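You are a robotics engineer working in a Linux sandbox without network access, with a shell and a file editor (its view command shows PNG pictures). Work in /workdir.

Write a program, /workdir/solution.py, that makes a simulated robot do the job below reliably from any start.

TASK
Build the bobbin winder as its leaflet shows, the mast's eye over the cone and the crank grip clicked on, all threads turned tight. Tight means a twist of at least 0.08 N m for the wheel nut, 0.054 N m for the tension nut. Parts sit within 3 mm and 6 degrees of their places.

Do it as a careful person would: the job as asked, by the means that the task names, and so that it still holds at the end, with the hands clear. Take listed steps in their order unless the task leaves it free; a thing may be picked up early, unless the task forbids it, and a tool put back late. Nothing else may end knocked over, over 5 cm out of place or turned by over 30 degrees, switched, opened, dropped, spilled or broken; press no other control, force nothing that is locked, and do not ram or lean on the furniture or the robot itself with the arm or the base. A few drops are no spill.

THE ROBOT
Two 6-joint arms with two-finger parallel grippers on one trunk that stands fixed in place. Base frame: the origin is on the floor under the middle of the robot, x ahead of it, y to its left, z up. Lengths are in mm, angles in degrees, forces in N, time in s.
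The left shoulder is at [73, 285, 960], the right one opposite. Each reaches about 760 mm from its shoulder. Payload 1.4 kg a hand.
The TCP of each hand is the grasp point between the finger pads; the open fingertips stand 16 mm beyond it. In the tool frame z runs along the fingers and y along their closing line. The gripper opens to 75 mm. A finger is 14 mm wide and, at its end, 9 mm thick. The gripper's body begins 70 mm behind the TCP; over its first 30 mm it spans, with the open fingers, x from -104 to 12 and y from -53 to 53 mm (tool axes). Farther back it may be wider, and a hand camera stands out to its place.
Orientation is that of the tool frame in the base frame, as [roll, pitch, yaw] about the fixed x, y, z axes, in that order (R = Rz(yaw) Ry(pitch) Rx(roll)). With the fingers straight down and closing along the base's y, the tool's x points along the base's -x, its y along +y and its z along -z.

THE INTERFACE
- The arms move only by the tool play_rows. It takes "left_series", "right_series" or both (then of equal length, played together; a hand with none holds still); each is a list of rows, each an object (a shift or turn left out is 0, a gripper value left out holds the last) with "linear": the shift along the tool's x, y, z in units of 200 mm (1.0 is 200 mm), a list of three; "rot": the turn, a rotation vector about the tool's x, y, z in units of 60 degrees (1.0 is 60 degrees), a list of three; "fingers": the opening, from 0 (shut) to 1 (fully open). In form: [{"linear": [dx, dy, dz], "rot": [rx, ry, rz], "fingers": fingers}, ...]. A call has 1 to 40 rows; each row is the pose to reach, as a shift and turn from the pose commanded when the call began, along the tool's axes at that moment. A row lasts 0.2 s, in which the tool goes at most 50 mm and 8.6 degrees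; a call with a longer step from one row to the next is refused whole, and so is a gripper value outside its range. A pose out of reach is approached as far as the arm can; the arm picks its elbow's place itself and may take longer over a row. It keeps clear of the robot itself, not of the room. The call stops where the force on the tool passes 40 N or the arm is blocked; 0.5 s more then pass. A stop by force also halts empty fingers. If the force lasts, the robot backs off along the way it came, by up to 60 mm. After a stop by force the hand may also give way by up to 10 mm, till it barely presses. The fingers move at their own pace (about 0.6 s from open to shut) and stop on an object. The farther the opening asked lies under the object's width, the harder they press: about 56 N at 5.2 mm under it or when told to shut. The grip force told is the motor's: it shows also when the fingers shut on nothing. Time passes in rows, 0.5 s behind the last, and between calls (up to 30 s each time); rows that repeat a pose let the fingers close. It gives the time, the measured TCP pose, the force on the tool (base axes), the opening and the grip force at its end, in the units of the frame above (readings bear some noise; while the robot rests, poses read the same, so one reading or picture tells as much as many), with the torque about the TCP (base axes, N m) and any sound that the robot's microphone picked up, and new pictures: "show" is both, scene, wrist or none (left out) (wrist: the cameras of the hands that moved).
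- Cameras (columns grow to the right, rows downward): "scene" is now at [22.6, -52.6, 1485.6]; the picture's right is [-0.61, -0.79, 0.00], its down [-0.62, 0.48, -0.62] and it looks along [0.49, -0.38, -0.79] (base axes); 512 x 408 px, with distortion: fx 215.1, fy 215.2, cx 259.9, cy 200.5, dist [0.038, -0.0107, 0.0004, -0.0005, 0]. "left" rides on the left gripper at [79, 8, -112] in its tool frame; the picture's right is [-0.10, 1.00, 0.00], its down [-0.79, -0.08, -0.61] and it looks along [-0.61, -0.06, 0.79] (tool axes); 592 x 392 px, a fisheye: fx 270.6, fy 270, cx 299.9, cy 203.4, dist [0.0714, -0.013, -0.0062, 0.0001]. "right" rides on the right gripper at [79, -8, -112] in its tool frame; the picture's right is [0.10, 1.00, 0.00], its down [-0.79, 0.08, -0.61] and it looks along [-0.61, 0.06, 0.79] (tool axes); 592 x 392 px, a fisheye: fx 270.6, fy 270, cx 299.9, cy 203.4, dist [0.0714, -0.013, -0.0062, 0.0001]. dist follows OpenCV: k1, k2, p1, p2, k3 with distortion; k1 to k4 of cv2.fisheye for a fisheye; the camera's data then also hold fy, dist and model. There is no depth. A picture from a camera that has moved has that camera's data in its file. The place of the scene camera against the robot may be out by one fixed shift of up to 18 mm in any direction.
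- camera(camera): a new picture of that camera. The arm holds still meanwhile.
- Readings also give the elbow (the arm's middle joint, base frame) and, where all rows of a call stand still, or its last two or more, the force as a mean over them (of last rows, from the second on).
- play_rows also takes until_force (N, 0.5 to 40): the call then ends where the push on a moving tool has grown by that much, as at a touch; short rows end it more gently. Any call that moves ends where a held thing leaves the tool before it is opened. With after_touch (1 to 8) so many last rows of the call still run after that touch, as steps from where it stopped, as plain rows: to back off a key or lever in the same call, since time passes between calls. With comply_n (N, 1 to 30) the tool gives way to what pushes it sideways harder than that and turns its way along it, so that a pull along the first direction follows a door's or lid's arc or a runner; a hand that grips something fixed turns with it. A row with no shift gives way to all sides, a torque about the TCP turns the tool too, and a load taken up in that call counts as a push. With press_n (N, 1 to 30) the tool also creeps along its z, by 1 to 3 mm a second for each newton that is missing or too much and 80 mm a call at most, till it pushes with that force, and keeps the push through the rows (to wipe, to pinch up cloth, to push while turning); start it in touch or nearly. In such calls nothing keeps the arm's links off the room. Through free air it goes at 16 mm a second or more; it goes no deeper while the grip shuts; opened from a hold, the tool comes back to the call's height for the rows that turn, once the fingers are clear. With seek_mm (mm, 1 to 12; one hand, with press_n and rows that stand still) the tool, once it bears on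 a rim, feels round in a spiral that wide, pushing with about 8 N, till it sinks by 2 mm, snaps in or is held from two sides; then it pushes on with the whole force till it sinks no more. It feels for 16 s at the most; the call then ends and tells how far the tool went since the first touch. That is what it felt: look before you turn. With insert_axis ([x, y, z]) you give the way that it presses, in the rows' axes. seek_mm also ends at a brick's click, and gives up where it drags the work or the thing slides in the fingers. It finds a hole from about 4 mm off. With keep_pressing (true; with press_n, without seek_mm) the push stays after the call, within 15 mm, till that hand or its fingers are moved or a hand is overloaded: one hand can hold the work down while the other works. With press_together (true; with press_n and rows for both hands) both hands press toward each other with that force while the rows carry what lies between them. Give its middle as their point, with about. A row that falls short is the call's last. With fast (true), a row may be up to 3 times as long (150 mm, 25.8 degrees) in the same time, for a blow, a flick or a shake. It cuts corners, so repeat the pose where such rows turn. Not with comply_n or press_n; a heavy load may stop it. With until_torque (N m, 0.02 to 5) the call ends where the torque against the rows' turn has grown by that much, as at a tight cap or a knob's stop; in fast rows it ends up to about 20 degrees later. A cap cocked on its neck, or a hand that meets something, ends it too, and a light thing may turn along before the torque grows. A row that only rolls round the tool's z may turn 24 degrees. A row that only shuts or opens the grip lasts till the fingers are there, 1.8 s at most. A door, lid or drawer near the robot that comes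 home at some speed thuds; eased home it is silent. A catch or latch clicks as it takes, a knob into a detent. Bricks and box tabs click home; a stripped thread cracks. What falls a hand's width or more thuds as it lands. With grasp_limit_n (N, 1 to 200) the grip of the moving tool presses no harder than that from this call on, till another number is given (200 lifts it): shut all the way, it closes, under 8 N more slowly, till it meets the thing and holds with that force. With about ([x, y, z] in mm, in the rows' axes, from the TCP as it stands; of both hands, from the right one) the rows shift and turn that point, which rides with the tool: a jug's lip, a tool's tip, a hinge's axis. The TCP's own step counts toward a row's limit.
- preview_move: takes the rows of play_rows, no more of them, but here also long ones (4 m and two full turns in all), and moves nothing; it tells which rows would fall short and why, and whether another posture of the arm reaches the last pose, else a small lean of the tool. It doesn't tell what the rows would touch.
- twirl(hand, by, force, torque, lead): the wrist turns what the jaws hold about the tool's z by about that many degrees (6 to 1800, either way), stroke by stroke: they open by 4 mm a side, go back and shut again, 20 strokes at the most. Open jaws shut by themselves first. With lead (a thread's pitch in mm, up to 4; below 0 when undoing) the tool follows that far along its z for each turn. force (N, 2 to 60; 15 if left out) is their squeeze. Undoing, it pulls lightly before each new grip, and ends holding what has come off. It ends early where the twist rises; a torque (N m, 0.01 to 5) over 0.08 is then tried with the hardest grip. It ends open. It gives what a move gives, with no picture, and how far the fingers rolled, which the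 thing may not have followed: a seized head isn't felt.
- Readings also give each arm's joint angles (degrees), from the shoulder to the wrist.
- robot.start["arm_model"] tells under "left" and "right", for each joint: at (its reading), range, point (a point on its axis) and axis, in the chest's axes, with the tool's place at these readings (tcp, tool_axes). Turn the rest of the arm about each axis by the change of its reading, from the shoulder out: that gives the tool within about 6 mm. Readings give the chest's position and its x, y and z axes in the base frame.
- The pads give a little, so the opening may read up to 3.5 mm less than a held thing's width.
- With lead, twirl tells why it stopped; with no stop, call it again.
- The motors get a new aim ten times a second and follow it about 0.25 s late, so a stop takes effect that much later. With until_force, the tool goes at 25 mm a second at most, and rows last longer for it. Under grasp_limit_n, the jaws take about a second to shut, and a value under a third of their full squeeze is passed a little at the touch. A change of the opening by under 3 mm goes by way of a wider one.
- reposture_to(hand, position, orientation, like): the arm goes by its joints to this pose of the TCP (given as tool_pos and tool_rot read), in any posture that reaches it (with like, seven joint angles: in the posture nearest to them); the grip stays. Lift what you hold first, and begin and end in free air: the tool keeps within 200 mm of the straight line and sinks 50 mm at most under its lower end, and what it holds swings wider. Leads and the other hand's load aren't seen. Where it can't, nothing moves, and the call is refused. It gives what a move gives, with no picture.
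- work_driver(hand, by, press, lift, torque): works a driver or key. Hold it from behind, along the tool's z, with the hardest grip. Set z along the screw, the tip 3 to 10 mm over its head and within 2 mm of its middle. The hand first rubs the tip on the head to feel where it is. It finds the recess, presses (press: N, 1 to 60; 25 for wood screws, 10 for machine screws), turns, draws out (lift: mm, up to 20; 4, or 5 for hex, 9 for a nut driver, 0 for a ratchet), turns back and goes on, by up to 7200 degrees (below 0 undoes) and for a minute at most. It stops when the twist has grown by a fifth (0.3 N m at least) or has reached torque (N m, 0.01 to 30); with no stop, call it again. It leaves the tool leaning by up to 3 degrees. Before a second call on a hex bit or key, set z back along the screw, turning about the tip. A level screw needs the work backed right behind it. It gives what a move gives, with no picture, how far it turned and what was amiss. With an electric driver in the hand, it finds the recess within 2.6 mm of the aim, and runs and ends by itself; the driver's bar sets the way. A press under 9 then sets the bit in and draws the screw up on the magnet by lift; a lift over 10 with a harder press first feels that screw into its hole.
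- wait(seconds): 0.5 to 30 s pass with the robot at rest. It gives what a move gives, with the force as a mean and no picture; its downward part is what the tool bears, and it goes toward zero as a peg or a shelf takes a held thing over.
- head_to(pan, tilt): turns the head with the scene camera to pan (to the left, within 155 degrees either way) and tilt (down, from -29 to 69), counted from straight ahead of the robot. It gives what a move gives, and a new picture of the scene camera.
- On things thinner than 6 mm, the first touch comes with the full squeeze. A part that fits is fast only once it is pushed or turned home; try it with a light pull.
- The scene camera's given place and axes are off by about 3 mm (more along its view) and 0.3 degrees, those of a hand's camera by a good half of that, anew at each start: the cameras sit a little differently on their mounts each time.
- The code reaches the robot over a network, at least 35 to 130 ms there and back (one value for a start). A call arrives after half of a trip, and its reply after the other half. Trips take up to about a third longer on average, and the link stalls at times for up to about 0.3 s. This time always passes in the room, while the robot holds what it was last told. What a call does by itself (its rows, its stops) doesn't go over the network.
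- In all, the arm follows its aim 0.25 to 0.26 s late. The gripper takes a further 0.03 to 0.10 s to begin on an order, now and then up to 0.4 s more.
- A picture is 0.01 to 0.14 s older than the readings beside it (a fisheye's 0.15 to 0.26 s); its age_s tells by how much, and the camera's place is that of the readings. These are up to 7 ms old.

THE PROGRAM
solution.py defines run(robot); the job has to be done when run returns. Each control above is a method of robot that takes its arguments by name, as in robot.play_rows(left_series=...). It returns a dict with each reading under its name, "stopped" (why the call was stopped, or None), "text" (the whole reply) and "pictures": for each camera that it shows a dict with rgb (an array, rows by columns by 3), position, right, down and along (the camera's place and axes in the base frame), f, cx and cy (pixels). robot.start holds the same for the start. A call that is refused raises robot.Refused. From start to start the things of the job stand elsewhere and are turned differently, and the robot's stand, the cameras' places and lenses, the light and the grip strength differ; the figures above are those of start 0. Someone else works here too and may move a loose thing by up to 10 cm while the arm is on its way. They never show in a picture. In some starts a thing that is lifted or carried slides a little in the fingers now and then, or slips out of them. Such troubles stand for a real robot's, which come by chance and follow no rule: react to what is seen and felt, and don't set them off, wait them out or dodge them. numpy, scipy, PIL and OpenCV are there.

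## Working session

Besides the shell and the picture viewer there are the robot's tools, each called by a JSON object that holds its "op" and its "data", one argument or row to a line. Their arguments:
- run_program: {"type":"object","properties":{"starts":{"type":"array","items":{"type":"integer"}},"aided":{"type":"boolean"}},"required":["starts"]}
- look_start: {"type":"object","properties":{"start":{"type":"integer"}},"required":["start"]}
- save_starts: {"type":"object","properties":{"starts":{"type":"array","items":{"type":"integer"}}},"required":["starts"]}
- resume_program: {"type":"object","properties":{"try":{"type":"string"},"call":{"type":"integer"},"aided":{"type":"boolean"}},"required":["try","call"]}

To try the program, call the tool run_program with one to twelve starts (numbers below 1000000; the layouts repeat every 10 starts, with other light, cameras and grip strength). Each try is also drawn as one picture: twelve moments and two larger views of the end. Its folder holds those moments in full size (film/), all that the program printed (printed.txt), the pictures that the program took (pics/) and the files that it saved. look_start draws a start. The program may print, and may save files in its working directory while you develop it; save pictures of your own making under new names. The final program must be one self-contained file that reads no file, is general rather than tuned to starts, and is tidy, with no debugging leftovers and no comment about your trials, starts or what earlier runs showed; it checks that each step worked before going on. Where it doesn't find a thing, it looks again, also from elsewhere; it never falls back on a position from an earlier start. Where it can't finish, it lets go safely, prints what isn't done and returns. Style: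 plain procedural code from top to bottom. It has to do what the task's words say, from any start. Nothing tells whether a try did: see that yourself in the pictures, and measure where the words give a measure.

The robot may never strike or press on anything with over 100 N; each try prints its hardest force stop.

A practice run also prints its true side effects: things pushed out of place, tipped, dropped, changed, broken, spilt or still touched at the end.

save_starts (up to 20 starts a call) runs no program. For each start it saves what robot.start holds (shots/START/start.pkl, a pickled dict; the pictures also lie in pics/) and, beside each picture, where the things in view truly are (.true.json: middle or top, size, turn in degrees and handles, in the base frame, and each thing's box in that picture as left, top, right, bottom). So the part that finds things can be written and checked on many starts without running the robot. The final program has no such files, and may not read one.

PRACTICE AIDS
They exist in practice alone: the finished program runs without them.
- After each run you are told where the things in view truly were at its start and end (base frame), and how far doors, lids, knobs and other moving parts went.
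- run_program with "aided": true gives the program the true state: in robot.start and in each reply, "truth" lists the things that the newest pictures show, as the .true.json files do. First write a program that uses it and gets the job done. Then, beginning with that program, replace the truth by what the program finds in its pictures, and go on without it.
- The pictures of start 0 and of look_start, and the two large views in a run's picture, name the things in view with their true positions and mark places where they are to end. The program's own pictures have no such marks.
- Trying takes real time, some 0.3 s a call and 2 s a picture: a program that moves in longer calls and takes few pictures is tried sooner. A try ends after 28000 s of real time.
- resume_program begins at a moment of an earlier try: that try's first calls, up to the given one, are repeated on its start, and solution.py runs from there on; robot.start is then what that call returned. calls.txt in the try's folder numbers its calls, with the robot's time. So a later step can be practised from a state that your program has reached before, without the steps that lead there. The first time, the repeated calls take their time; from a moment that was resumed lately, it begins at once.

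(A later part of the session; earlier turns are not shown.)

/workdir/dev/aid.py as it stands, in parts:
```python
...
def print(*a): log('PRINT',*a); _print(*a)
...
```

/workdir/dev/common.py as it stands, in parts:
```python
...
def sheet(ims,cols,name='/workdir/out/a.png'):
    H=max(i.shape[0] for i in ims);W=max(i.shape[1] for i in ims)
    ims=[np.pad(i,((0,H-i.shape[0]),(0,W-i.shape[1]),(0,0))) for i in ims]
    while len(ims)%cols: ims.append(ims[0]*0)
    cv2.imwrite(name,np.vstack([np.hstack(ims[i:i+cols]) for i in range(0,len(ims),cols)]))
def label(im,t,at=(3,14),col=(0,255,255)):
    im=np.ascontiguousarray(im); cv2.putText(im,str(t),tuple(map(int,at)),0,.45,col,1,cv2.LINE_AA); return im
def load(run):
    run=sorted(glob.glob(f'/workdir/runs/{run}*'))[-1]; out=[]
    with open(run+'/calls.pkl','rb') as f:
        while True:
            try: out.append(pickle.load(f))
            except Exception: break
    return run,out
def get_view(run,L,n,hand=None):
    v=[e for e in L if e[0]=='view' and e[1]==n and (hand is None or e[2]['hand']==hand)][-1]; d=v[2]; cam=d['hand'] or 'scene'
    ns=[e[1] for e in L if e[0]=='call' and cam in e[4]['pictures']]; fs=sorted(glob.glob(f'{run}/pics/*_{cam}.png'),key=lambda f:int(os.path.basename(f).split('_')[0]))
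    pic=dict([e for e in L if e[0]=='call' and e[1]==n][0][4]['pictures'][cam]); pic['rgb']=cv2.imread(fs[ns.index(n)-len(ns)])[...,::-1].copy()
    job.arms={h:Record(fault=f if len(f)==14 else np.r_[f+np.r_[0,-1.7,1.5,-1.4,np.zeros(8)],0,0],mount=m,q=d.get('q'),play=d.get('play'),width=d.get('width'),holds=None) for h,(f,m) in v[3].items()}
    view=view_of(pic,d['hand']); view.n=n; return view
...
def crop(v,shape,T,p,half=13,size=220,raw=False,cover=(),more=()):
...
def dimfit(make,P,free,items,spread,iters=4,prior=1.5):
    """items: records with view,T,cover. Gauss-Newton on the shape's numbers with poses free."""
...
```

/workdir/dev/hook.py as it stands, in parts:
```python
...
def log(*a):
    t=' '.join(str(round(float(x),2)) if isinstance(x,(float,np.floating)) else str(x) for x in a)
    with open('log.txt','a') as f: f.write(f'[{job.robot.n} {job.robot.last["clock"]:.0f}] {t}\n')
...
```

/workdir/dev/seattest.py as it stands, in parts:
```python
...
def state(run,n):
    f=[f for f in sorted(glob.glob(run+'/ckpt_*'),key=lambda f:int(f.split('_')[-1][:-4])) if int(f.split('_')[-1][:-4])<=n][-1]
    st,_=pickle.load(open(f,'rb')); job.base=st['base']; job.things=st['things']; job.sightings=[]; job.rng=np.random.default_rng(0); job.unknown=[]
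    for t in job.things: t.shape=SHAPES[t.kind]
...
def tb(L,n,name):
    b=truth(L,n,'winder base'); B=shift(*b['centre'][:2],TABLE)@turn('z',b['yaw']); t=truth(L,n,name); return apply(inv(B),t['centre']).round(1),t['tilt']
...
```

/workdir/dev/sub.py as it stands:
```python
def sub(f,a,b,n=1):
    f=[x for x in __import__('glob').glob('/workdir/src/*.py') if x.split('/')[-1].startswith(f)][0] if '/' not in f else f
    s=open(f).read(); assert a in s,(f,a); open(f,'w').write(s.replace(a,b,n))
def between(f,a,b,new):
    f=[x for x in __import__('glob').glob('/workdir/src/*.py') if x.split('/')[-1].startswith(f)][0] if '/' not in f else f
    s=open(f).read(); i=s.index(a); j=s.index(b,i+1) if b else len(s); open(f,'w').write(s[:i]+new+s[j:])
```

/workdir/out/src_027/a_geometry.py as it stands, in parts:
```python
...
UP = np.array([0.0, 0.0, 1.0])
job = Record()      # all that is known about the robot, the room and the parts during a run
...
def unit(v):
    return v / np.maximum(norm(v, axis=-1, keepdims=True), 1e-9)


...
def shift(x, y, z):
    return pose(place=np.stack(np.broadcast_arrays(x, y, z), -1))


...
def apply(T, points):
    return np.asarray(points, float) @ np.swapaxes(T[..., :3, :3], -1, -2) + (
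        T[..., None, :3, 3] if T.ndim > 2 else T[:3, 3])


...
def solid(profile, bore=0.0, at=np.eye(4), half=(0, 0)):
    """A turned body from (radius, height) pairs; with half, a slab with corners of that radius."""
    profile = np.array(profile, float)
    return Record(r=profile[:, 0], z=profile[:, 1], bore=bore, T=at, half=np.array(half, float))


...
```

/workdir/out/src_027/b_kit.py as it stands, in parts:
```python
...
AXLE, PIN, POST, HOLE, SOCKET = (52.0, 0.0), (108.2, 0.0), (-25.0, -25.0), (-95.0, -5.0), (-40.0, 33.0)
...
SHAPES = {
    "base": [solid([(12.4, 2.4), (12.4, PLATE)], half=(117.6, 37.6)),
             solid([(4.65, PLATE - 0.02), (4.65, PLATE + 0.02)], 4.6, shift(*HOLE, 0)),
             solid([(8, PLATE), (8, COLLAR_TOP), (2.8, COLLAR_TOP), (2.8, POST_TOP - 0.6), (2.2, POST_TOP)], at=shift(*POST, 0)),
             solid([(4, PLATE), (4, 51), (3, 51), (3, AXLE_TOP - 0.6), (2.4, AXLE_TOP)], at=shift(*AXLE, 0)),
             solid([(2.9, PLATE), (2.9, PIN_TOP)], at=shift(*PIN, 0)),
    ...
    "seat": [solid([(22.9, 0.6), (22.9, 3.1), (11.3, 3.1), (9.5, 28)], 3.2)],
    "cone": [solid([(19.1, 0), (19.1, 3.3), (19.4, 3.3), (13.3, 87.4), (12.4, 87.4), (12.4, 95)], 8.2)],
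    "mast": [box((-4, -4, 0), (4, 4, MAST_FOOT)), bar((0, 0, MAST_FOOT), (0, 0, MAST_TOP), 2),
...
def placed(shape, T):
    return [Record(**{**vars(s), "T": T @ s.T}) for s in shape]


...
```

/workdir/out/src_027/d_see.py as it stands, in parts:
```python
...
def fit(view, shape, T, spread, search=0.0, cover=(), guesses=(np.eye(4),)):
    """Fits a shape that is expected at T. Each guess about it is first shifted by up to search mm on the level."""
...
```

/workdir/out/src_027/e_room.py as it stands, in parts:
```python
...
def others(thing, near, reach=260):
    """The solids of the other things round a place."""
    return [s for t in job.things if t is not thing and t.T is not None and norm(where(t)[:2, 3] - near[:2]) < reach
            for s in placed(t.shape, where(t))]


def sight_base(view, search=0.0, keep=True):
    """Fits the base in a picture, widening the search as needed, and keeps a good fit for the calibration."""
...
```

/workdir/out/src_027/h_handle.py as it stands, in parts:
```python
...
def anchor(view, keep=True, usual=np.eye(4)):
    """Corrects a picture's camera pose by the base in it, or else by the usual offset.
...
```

```bash
cd /workdir; cat > dev/cones.py <<'E'
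exec(open('/workdir/dev/common.py').read())
ims=[]
for s in sys.argv[1:]:
    run,L=load(s); fs=[e for e in L if e[0]=='fit' and e[2]=='cone']; lines=open(run+'/log.txt').read().split('\n')
    ns=[int(l[1:].split()[0]) for l in lines if 'see cone' in l]; ns=[ns[0],ns[-1]] if ns else []
    for n in ns:
        e=[e for e in fs if e[1]==n][-1]; v=get_view(run,L,n); v.T=e[7]
        ims.append(label(crop(v,SHAPES['cone'],e[4],(0,0,48),half=68,size=460),f'{s[-2:]}:{n} {e[5]:.2f}'))
sheet(ims,4)
E
python dev/cones.py 027_start82 027_start83 027_start84 027_start85 027_start81 027_start87; grep -h -A12 "STEP cone" runs/027_start8*/log.txt | grep -E "picked|see cone insp" | cut -c1-150; python - <<'E'
import json,glob
for f in sorted(glob.glob('/workdir/shots/*/pics/*scene*.true.json'))[:12]:
    d=json.load(open(f)); d=d if isinstance(d,list) else d.get('things',d)
    print(f.split('/')[3],[(t['size'],t['centre']) for t in d if t['name']=='winding cone'])
E
```

```text
[646 1358]   see cone insp 0.57 0.65 [-0.6 -2.3  1. ]
[662 1384]  picked w 30.9 sc 0.56 slip [ 0.4  0.2 -0.   0.3 -0.1  1.1] err [ 0.8  0.5 -0.7  0. ]
[730 1454]   see cone insp 0.71 0.66 [-1.6 -1.7  1. ]
[741 1469]  picked w 28.6 sc 0.61 slip [ 0.6  0.4 -0.   0.3  0.9 -0.3] err [-5.5 -0.1 -0.1  0. ]
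[657 1241]   see cone insp 0.58 0.1 [-2.   1.   3.1]
[660 1247]   see cone insp 0.57 0.7 [ 3.1 -5.1  0.2]
[672 1268]   see cone insp 0.72 0.13 [-3.8  4.9  4. ]
[675 1275]   see cone insp 0.65 0.64 [-1.8  3.5  1.5]
[687 1296]   see cone insp 0.75 0.12 [-2.3  0.5  3.7]
[690 1302]   see cone insp 0.65 0.66 [0.3 0.6 1.8]
[702 1324]   see cone insp 0.68 0.09 [-2.3 -0.1  3.6]
[705 1330]   see cone insp 0.69 0.65 [-0.3  0.2  1.4]
[721 1354]  picked w 30.7 sc 0.54 slip [ 0.  -0.  -0.  -0.1 -0.1  0.2] err [ 0.5  0.2 -0.2  0. ]
[663 1284]   see cone insp 0.76 0.66 [ 0.4 -1.8  1. ]
[671 1294]  picked w 29.7 sc 0.64 slip [ 0.4 -0.3  0.   0.6  0.3  0.6] err [ 1.1  1.5 -0.1  0. ]
[654 1380]   see cone insp 0.67 0.7 [1.  1.5 1.4]
[666 1399]  picked w 31.0 sc 0.59 slip [ 0.6  0.5 -0.  -0.8  0.5 -0.2] err [ 2.6  4.2 -1.2  0. ]
[729 1508]   see cone insp 0.71 0.69 [9.2 1.8 0.3]
[756 1554]   see cone insp 0.2 0.26 [-7.8 -5.8 -0.1]
[759 1558]   see cone insp 0.22 0.24 [-0.1 -2.4  0.1]
[773 1584]  picked w 28.3 sc 0.62 slip [-1.3 -0.7  0.   0.5 -1.6 -0.3] err [-2.2 -1.7  0.5  1. ]
[612 1246]   see cone insp 0.74 0.49 [-0.7 -0.5  1.7]
[620 1257]  picked w 30.9 sc 0.58 slip [ 0.2  0.3 -0.   0.3  0.2  0.5] err [ 0.3 -0.5 -1.6  0. ]
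0 [([40.0, 38.0, 95.0], [280.0, -401.0, 788.0])]
1 [([40.0, 38.0, 95.0], [496.0, -254.0, 788.0])]
2 [([40.0, 38.0, 95.0], [526.0, -196.0, 788.0])]
3 [([40.0, 38.0, 95.0], [288.0, -473.0, 788.0])]
4 [([40.0, 38.0, 95.0], [619.0, -138.0, 788.0])]
5 [([40.0, 38.0, 95.0], [518.0, -224.0, 788.0])]
6 [([40.0, 38.0, 95.0], [534.0, -212.0, 788.0])]
7 [([40.0, 38.0, 95.0], [504.0, -404.0, 788.0])]
8 [([40.0, 38.0, 95.0], [583.0, -265.0, 788.0])]
9 [([40.0, 38.0, 95.0], [489.0, -120.0, 788.0])]
```

View /workdir/out/a.png

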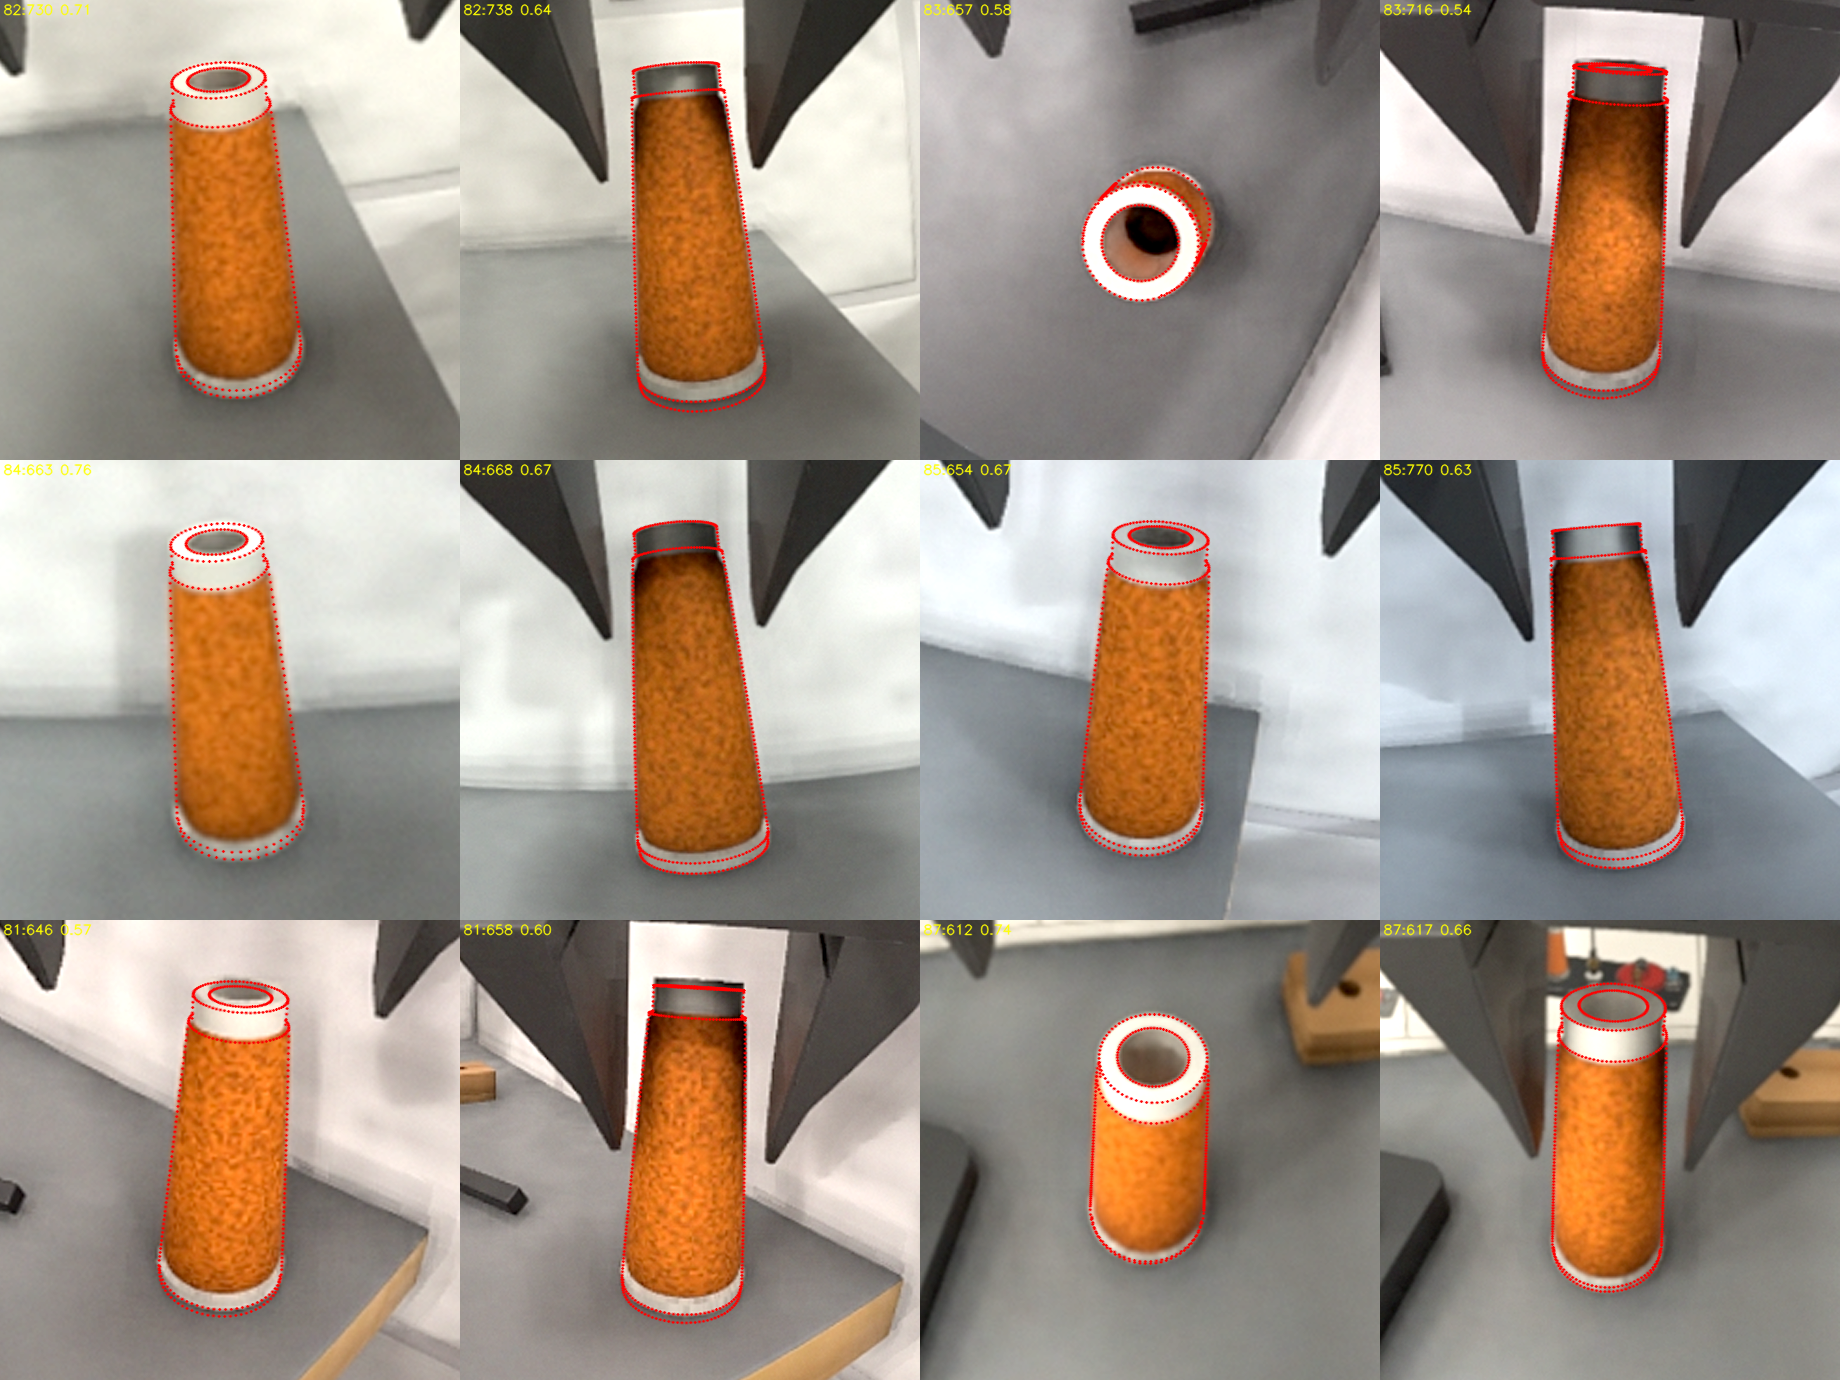

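```bash
cd /workdir; cat > dev/conefit.py <<'E'
exec(open('/workdir/dev/common.py').read())
make=lambda P:[solid([(P['r0'],0),(P['r1'],P['z1']),(P['r1']+0.1,P['z1']),(P['r2'],P['z2']),(P['r3'],P['z2']),(P['r4'],95)],P['bore'])]
P=dict(r0=19.3,r1=18.9,z1=7.,r2=13.3,z2=87.4,r3=12.6,r4=12.2,bore=8.2)
items=[]
for s in ('027_start81','027_start82','027_start83','027_start84','027_start85','027_start87','025_start70','025_start78','025_start76'):
    run,L=load(s); fs=[e for e in L if e[0]=='fit' and e[2]=='cone' and e[5]>.45]; lines=open(run+'/log.txt').read().split('\n')
    ns=[int(l[1:].split()[0]) for l in lines if 'see cone' in l][:5]
    for n in ns:
        es=[e for e in fs if e[1]==n]
        if not es: continue
        e=es[-1]; v=get_view(run,L,n); v.T=e[7]
        f=fit(v,make(P),e[4],(.6,.6,.1,4,4,3),0,(),) ; fs2=[fit(v,make(P),shift(*a*unit(e[4][:3,3]-v.T[:3,3]))@shift(0,0,b)@e[4],(.6,.6,.1,4,4,3)) for a in (-5,0,5) for b in (-2,0,2)]; f=max(fs2,key=lambda f:f.score)
        items.append(Record(view=v,T=f.T,cover=[],s=s,n=n,old=e[4]))
P=dimfit(make,P,list(P),items,np.array((.6,.6,.1,4,4,3)),6)
ims=[]
for m in items[::3][:8]:
    ims+=[label(crop(m.view,make(P),m.T,(0,0,8),half=26,size=450),f'{m.s[-2:]}:{m.n} {m.score:.2f}')]
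for m in items[::3][:4]:
    ims+=[label(crop(m.view,make(P),m.T,(0,0,85),half=22,size=450),f'{m.s[-2:]}:{m.n} {m.score:.2f}')]
sheet(ims,4)
for m in items: print(m.s[-2:],m.n,round(m.score,2),(m.T-m.old)[:3,3].round(1),end=' | ')
E
timeout 550 python dev/conefit.py
```

```text
score 0.699 38 {'r0': (19.68, 0.05), 'r1': (18.72, 0.03), 'z1': (7.41, 0.07), 'r2': (13.46, 0.03), 'z2': (87.06, 0.04), 'r3': (12.25, 0.07), 'r4': (12.25, 0.03), 'bore': (8.14, 0.03)}
81 646 0.68 [ 1.9 -0.3  1.7] | 81 649 0.7 [2.5 0.1 1.4] | 81 653 0.72 [3.6 0.5 0.9] | 81 655 0.64 [-1.6 -0.4  0.1] | 81 658 0.66 [2.5 0.4 1.9] | 82 730 0.76 [ 0.2 -0.3  0.3] | 82 733 0.6 [ 5.  -5.4 -1.6] | 82 735 0.67 [ 5.5 -6.2 -0.9] | 82 738 0.6 [ 5.8 -6.4 -1.1] | 83 657 0.74 [-0.5 -1.4  2.9] | 83 660 0.74 [-2.1  4.7  2. ] | 83 663 0.76 [-0.7 -0.1  2.3] | 83 672 0.74 [-0.2  0.   2.1] | 83 675 0.72 [0.1 0.2 0.4] | 84 663 0.81 [ 0.1 -0.1  0.7] | 84 666 0.58 [ 0.6 -0.4  0.1] | 84 668 0.74 [ 0.3 -0.2  0.2] | 85 654 0.76 [ 0.2 -0.2  0.2] | 85 657 0.68 [-2.3 -0.3  0.2] | 85 660 0.6 [-2.4 -0.3  0. ] | 85 663 0.61 [-1.9 -0.2 -0. ] | 85 729 0.77 [ 0.4 -0.3  0.1] | 87 612 0.76 [ 1.1 -0.3  0.8] | 87 615 0.72 [ 0.9 -0.1  0.5] | 87 617 0.71 [ 0.6 -0.1  0.1] | 70 1038 0.75 [ 0.  -0.   2.6] | 70 1040 0.74 [ 2.  -0.8 -0. ] | 70 1042 0.76 [ 0.4 -0.6  0.4] | 70 1045 0.76 [ 0.3 -0.5  0. ] | 70 1048 0.76 [ 0.6 -0.7 -0.2] | 78 1085 0.72 [ 0.3 -0.1  0.4] | 78 1087 0.74 [ 0.2 -0.   0.5] | 78 1090 0.69 [0.6 0.1 0.1] | 78 1282 0.76 [0.9 0.2 1.3] | 78 1284 0.79 [0.2 0.  0.8] | 76 828 0.48 [1.9 0.3 2.6] | 76 831 0.48 [ 5.4  1.6 -4.4] | 76 858 0.67 [ 0.4 -0.6 -0.1] | 
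```

View /workdir/out/a.png

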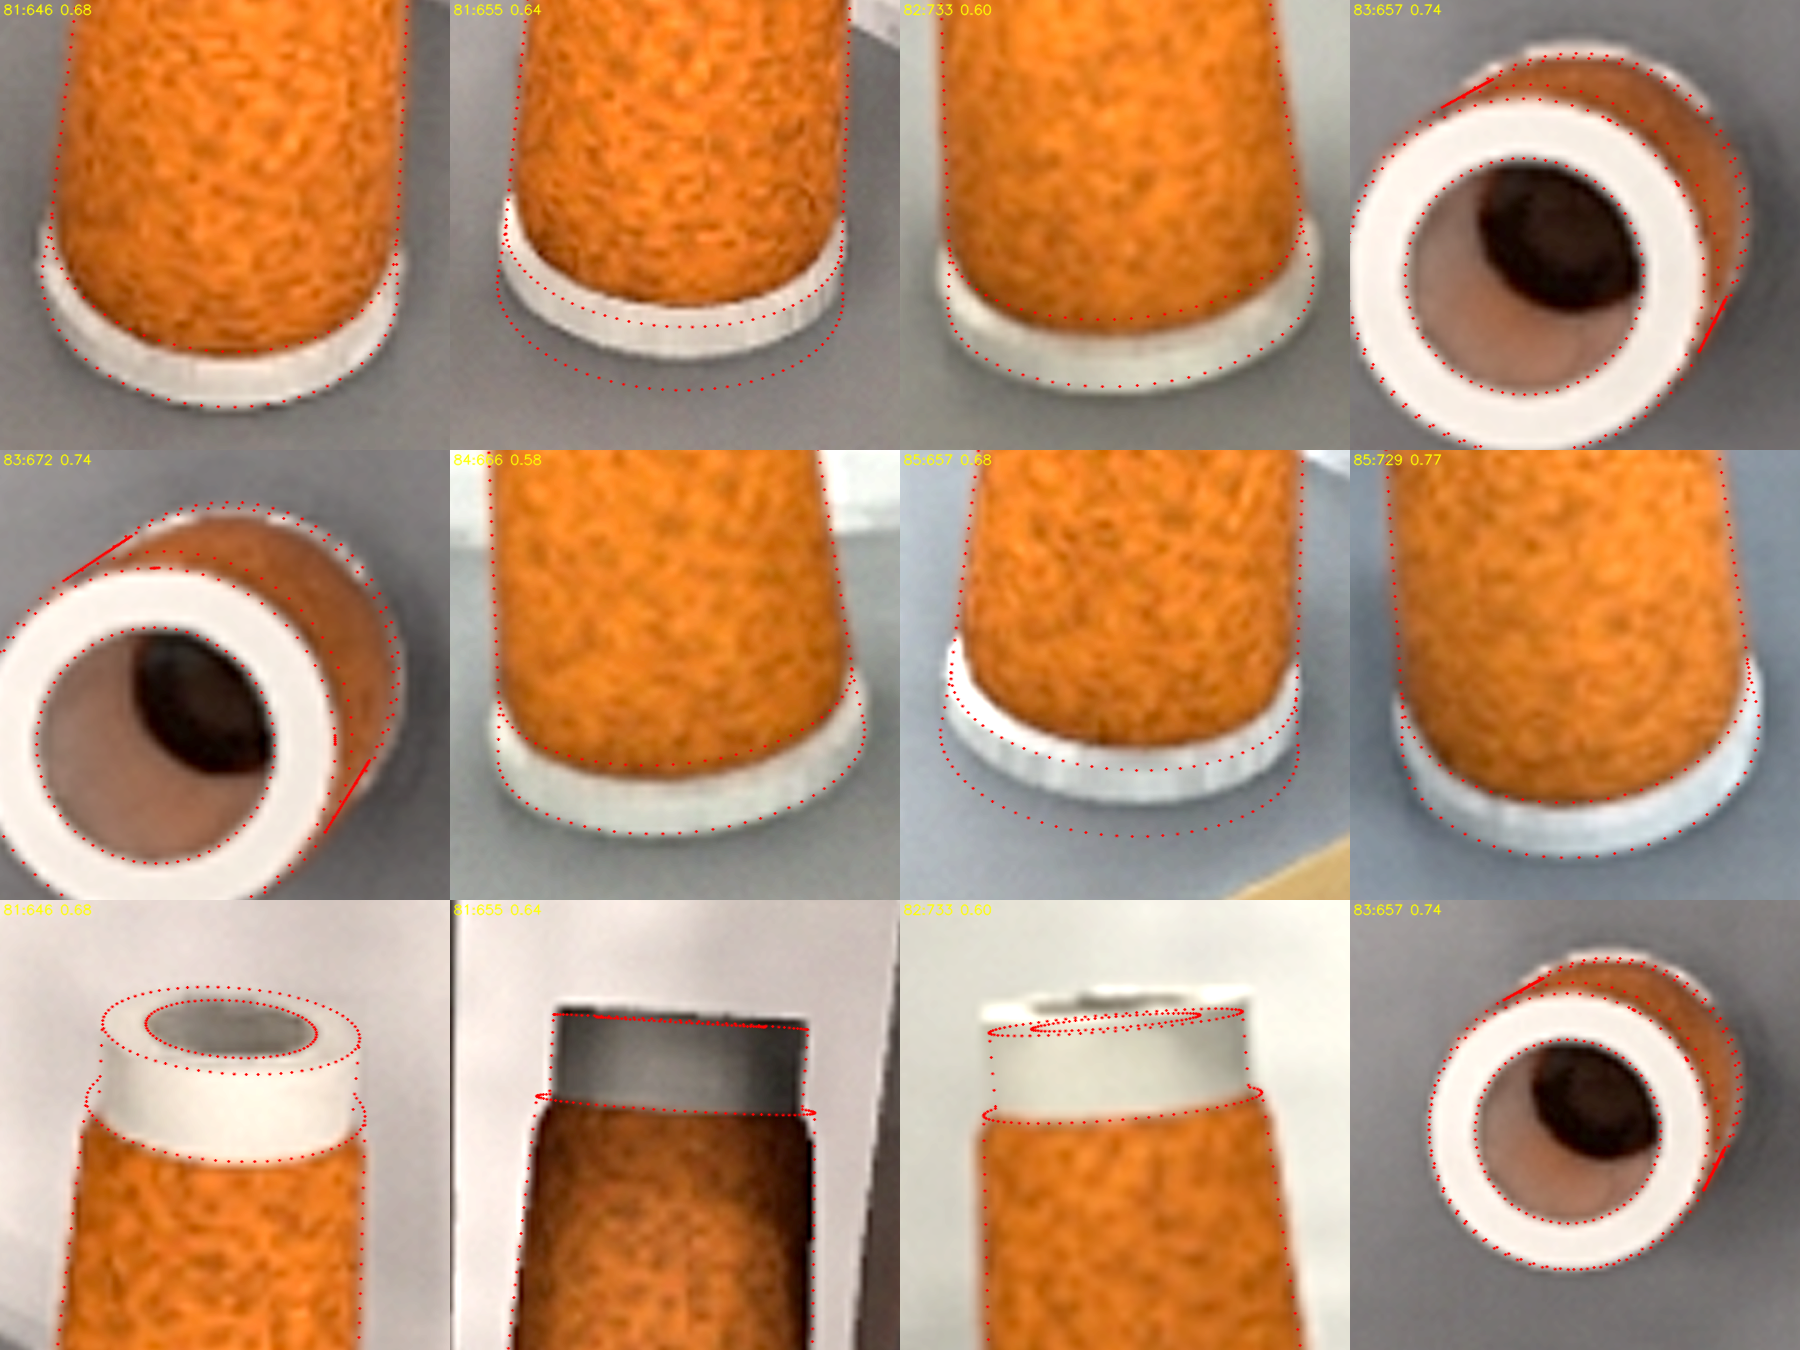

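```bash
cd /workdir; python - <<'E'
s=open('dev/conefit.py').read()
s=s.replace("make=lambda P:[solid([(P['r0'],0),(P['r1'],P['z1']),(P['r1']+0.1,P['z1']),(P['r2'],P['z2']),(P['r3'],P['z2']),(P['r4'],95)],P['bore'])]",
"make=lambda P:[solid([(P['r0'],P['z0']),(P['r1'],P['z1']),(P['r1']+0.1,P['z1']),(P['ra'],30),(P['rb'],60),(P['r2'],P['z2']-2.5),(P['r3']+.1,P['z2']),(P['r3'],P['z2']),(P['r3'],95)],P['bore'])]")
s=s.replace("P=dict(r0=19.3,r1=18.9,z1=7.,r2=13.3,z2=87.4,r3=12.6,r4=12.2,bore=8.2)","P=dict(r0=19.7,z0=0.,r1=18.6,z1=5.8,ra=17.2,rb=15.3,r2=13.5,z2=86.6,r3=12.3,bore=8.15)")
s=s.replace("for a in (-5,0,5) for b in (-2,0,2)","for a in (-3,0,3,6,9) for b in (-1,1,3)").replace("'025_start78','025_start76'","'025_start78'")
s=s.replace("P=dimfit(make,P,list(P)","P=dimfit(make,P,[k for k in P if k!='z0']")
open('dev/conefit.py','w').write(s)
E
timeout 550 python dev/conefit.py
```

```text
score 0.78 35 {'r0': (20.08, 0.04), 'r1': (18.38, 0.04), 'z1': (5.47, 0.07), 'ra': (17.55, 0.03), 'rb': (15.42, 0.03), 'r2': (13.75, 0.03), 'z2': (86.18, 0.03), 'r3': (12.34, 0.02), 'bore': (8.22, 0.03)}
81 646 0.75 [ 2.7 -0.4  1.3] | 81 649 0.77 [3.  0.1 1. ] | 81 653 0.78 [4.  0.5 0.9] | 81 655 0.82 [4.2 0.2 0.8] | 81 658 0.75 [2.5 0.4 2.1] | 82 730 0.82 [ 1.1 -1.3 -0.3] | 82 733 0.75 [ 3.1 -3.4  0.8] | 82 735 0.82 [ 4.2 -4.6  0.4] | 82 738 0.8 [ 4.3 -4.8  0.4] | 83 657 0.78 [ 0.1 -1.1  1.7] | 83 660 0.68 [-0.1  0.5  0.8] | 83 663 0.73 [-0.2 -0.7  1.2] | 83 672 0.79 [-0.7 -0.7  0.8] | 83 675 0.79 [ 0.5 -0.7 -0. ] | 84 663 0.85 [ 1.3 -1.  -0. ] | 84 666 0.66 [ 0.6 -0.4  0.4] | 84 668 0.8 [ 0.8 -0.5  0.2] | 85 654 0.82 [ 1.  -0.6 -0.2] | 85 657 0.69 [ 6.8  0.5 -1.1] | 85 660 0.82 [6.  0.7 0.7] | 85 663 0.78 [6.1 0.7 0.7] | 85 729 0.84 [ 1.3 -1.2 -0.4] | 87 612 0.84 [ 1.7 -0.4 -0.2]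 | 87 615 0.79 [ 1.8 -0.2 -0.3] | 87 617 0.73 [ 1.4 -0.3 -0.2] | 70 1038 0.72 [ 0.5 -0.8  1.6] | 70 1040 0.79 [ 2.9 -1.2 -0.8] | 70 1042 0.8 [ 1.1 -1.3 -0.3] | 70 1045 0.8 [ 1.  -1.2 -0.4] | 70 1048 0.79 [ 1.2 -1.5 -0.6] | 78 1085 0.68 [-2.3  1.3  0.5] | 78 1087 0.79 [ 1.4  0.1 -0.1] | 78 1090 0.77 [ 1.4  0.2 -0.1] | 78 1282 0.87 [1.3 0.3 0.1] | 78 1284 0.83 [1.3 0.3 0.1] | 
```

View /workdir/out/a.png

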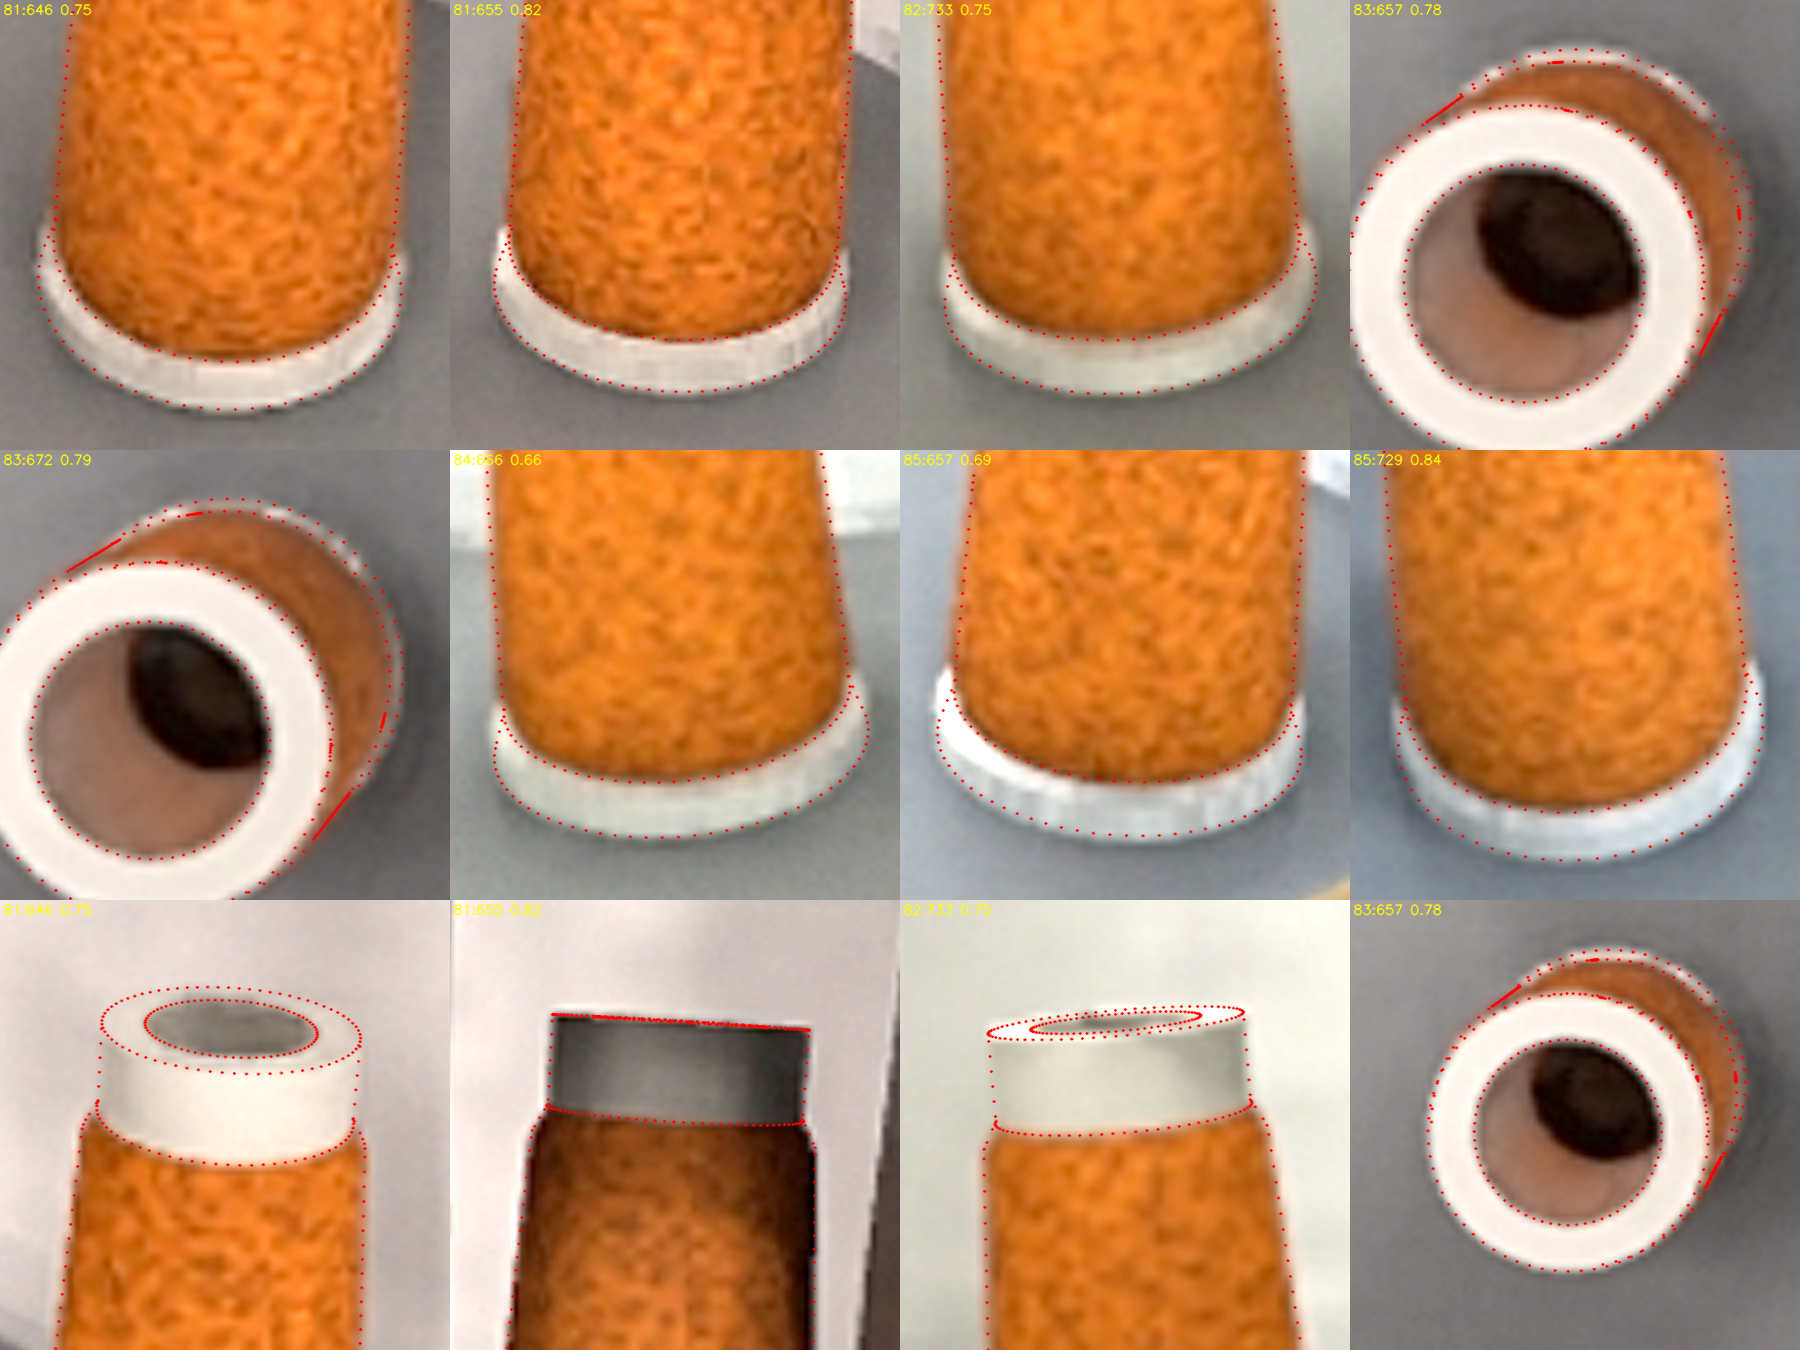

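```bash
cd /workdir; python - <<'E'
exec(open('dev/sub.py').read())
sub('b','''    "cone": [solid([(19.1, 0), (19.1, 3.3), (19.4, 3.3), (13.3, 87.4), (12.4, 87.4), (12.4, 95)], 8.2)],''',
'''    "cone": [solid([(20.1, 0), (18.4, 5.5), (18.5, 5.5), (17.55, 30), (15.4, 60), (13.75, 83.7), (12.45, 86.2), (12.35, 86.2), (12.35, 95)], 8.2)],''')
E
cat > dev/conetest.py <<'E'
exec(open('/workdir/dev/seattest.py').read().split("if __name__")[0])
for s in ('027_start81','027_start82','027_start83','027_start84','027_start85','027_start87'):
    run,L=load(s); lines=open(run+'/log.txt').read().split('\n'); i=[k for k,l in enumerate(lines) if 'STEP cone' in l][0]; j=[k for k,l in enumerate(lines) if 'STEP mast' in l][0]
    ns=[(int(l[1:].split()[0]),l.split()[2]) for l in lines[i:j] if ' touch ' in l or ' seated ' in l][-7:]
    for n,what in ns:
        es=[e for e in L if e[0]=='fit' and e[2]=='cone' and e[1]<=n]; e=es[-1]; n=e[1]; state(run,n); v=get_view(run,L,n)
        cone=[t for t in job.things if t.kind=='cone'][0]; cone.T=e[4]; rel=inv(e[7])@e[4]
        b=sight_base(v,keep=False); anchor(v,False); T=v.T@rel
        if what=='seated' : T=job.base.T@shift(*HOLE,24)
        ray=unit(T[:3,3]+48*UP-v.T[:3,3]); fs=[fit(v,cone.shape,shift(*a*ray)@T,(1,1,.1,2,2,2),0,others(cone,T[:3,3])) for a in (-4,0,4)]; f=max(fs,key=lambda f:f.score); c,tilt=tb(L,n,'winding cone')
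        err=apply(inv(job.base.T)@f.T,(0,0,47.5))-c; old=apply(inv(job.base.T)@T,(0,0,47.5))-c; r=inv(job.base.T)[:3,:3]@ray
        print(s[-2:],n,what,'base',round(b.score,2),b.count,'sc',np.round([f.score for f in fs],2),'err',err.round(1),'along',round(err@r,1),'old',old.round(1))
E
timeout 550 python dev/conetest.py
```

```text
81 667 touch base 0.84 177 sc [0.63 0.58 0.46] err [ 0.2 -4.7  0. ] along -4.5 old [ 0.2 -1.9 -1.2]
81 669 touch base 0.81 196 sc [0.66 0.6  0.46] err [-0.2 -4.3  0.7] along -4.3 old [-0.2 -1.6 -0.5]
81 671 touch base 0.84 251 sc [0.65 0.56 0.44] err [-0.5 -3.5  2.1] along -4.0 old [-0.4 -0.5  0.9]
81 673 touch base 0.83 288 sc [0.61 0.51 0.51] err [-0.  -3.6  0.9] along -3.7 old [-0.  -0.6 -0.2]
81 675 touch base 0.7 285 sc [0.6  0.49 0.47] err [ 0.5 -4.6  0.1] along -4.4 old [ 0.5 -1.2 -1.2]
81 679 seated base 0.85 268 sc [0.7  0.66 0.61] err [ 0.6 -3.8  1.2] along -3.8 old [ 0.8 -0.1 -0.5]
82 750 touch base 0.72 52 sc [0.38 0.56 0.59] err [ 0.7  0.9 -1.1] along -0.8 old [ 4.7  3.  -0.1]
82 766 touch base 0.57 23 sc [0.37 0.63 0.58] err [ 2.3  2.8 -0.5] along -3.3 old [ 3.8  4.1 -0.6]
82 768 touch base 0.7 40 sc [0.38 0.63 0.59] err [3.  2.5 0.4] along -3.9 old [4.4 3.6 0.3]
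82 770 touch base 0.76 55 sc [0.39 0.64 0.62] err [3.4 2.3 0.3] along -4.1 old [4.8 3.4 0.2]
82 772 touch base 0.72 79 sc [0.38 0.68 0.58] err [2.6 2.  0.4] along -3.3 old [4.2 3.3 0.4]
82 774 touch base 0.67 93 sc [0.35 0.58 0.54] err [ 5.1  3.7 -0.4] along -6.1 old [ 4.9  3.6 -0.3]
82 778 seated base 0.69 58 sc [0.58 0.6  0.61] err [-2.  -1.3 -1.8] along 2.9 old [ 3.2  2.5 -0.5]
83 726 touch base 0.83 247 sc [0.42 0.55 0.45] err [-0.4 -3.   0.4] along -2.9 old [-0.9 -4.1  0.2]
83 728 touch base 0.86 271 sc [0.52 0.51 0.5 ] err [-1.9 -8.9  1.4] along -8.9 old [-0.5 -3.6 -0.6]
83 730 touch base 0.82 291 sc [0.5  0.5  0.46] err [-1.  -3.1 -0.4] along -2.8 old [-1.4 -4.3 -0.5]
83 732 touch base 0.83 303 sc [0.5  0.56 0.48] err [-0.3 -3.1 -0.4] along -2.7 old [-0.7 -4.1 -0.6]
83 734 touch base 0.81 303 sc [0.5  0.47 0.46] err [-2.1 -8.   0.9] along -7.9 old [-0.7 -4.4 -0.8]
83 785 seated base 0.81 298 sc [0.41 0.42 0.38] err [-2.1 -4.3 -0.8] along -0.3 old [-2.  -4.  -0.5]
84 676 touch base 0.83 108 sc [0.4  0.77 0.66] err [-1.1  0.2  0.6] along -0.7 old [-1.5 -0.2  0.5]
84 678 touch base 0.83 112 sc [0.44 0.79 0.67] err [-0.5 -0.7  0.1] along -0.8 old [-1.1 -1.2 -0.1]
84 680 touch base 0.86 143 sc [0.42 0.77 0.66] err [-0.5  0.8  0.1] along 0.1 old [-1.   0.4 -0.1]
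84 682 touch base 0.82 170 sc [0.41 0.76 0.67] err [-0.5  0.5  1.2] along -0.2 old [-1.   0.1  1. ]
84 684 touch base 0.78 176 sc [0.44 0.75 0.66] err [-0.   0.2  0.3] along 0.0 old [-0.6 -0.3  0. ]
84 691 seated base 0.76 197 sc [0.46 0.5  0.48] err [-2.4 -2.3 -0.3] along -1.7 old [-1.7 -1.5 -0.5]
85 703 touch base 0.8 225 sc [0.4 0.4 0.4] err [-0.1 -0.7  6.9] along -1.7 old [ 0.4 -4.5  7.8]
85 778 touch base 0.88 181 sc [0.47 0.81 0.52] err [ 0.  -0.8  0.1] along -0.7 old [ 0.  -0.8  0.1]
85 780 touch base 0.61 196 sc [0.64 0.75 0.55] err [ 1.5  1.1 -0.1] along 1.6 old [ 0.9 -0.1 -0. ]
85 782 touch base 0.61 233 sc [0.62 0.73 0.59] err [ 0.9  1.3 -1. ] along 1.8 old [ 0.3  0.  -0.9]
85 784 touch base 0.87 254 sc [0.63 0.73 0.61] err [1.3 0.4 0.2] along 0.9 old [ 0.7 -0.7  0.3]
85 786 touch base 0.65 253 sc [0.65 0.71 0.51] err [ 1.   0.5 -0.7] along 1.1 old [ 0.5 -0.6 -0.6]
85 790 seated base 0.83 246 sc [0.74 0.75 0.51] err [ 0.5 -1.1  0.1] along -0.7 old [ 0.5 -0.1 -0.5]
87 625 touch base 0.73 319 sc [0.35 0.64 0.47] err [-0.  -1.5  0.5] along 0.6 old [-0.5 -0.2  0.9]
87 627 touch base 0.71 330 sc [0.29 0.66 0.5 ] err [ 0.4 -1.2  0.1] along 0.9 old [-0.1  0.2  0.6]
87 629 touch base 0.7 336 sc [0.41 0.53 0.47] err [-0.9  0.4  0.9] along -1.2 old [-0.6 -0.   0.7]
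87 631 touch base 0.71 328 sc [0.55 0.56 0.44] err [-0.9  1.5  1.1] along -2.0 old [-0.5  0.7  0.8]
87 633 touch base 0.71 331 sc [0.44 0.55 0.49] err [-0.6  0.7  0.7] along -1.1 old [-0.3  0.3  0.5]
87 637 seated base 0.73 307 sc [0.68 0.71 0.68] err [-0.3 -0.6  1. ] along -0.5 old [ 0.2 -0.3 -0.5]
```

```bash
cd /workdir; cat >> dev/conetest.py <<'E'
        if (s[-2:],n) in (('81',671),('81',679),('82',770),('82',778),('83',728),('83',730),('84',691),('87',631)): ims.append(label(crop(v,cone.shape,f.T,(0,0,40),half=72,size=480,cover=others(cone,T[:3,3]),more=[(job.base.shape,job.base.T,placed(cone.shape,f.T))]),f'{s[-2:]}:{n}'))
sheet(ims,4)
E
sed -i '1a ims=[]' dev/conetest.py; timeout 550 python dev/conetest.py >/dev/null
```

```text
(no output)
```

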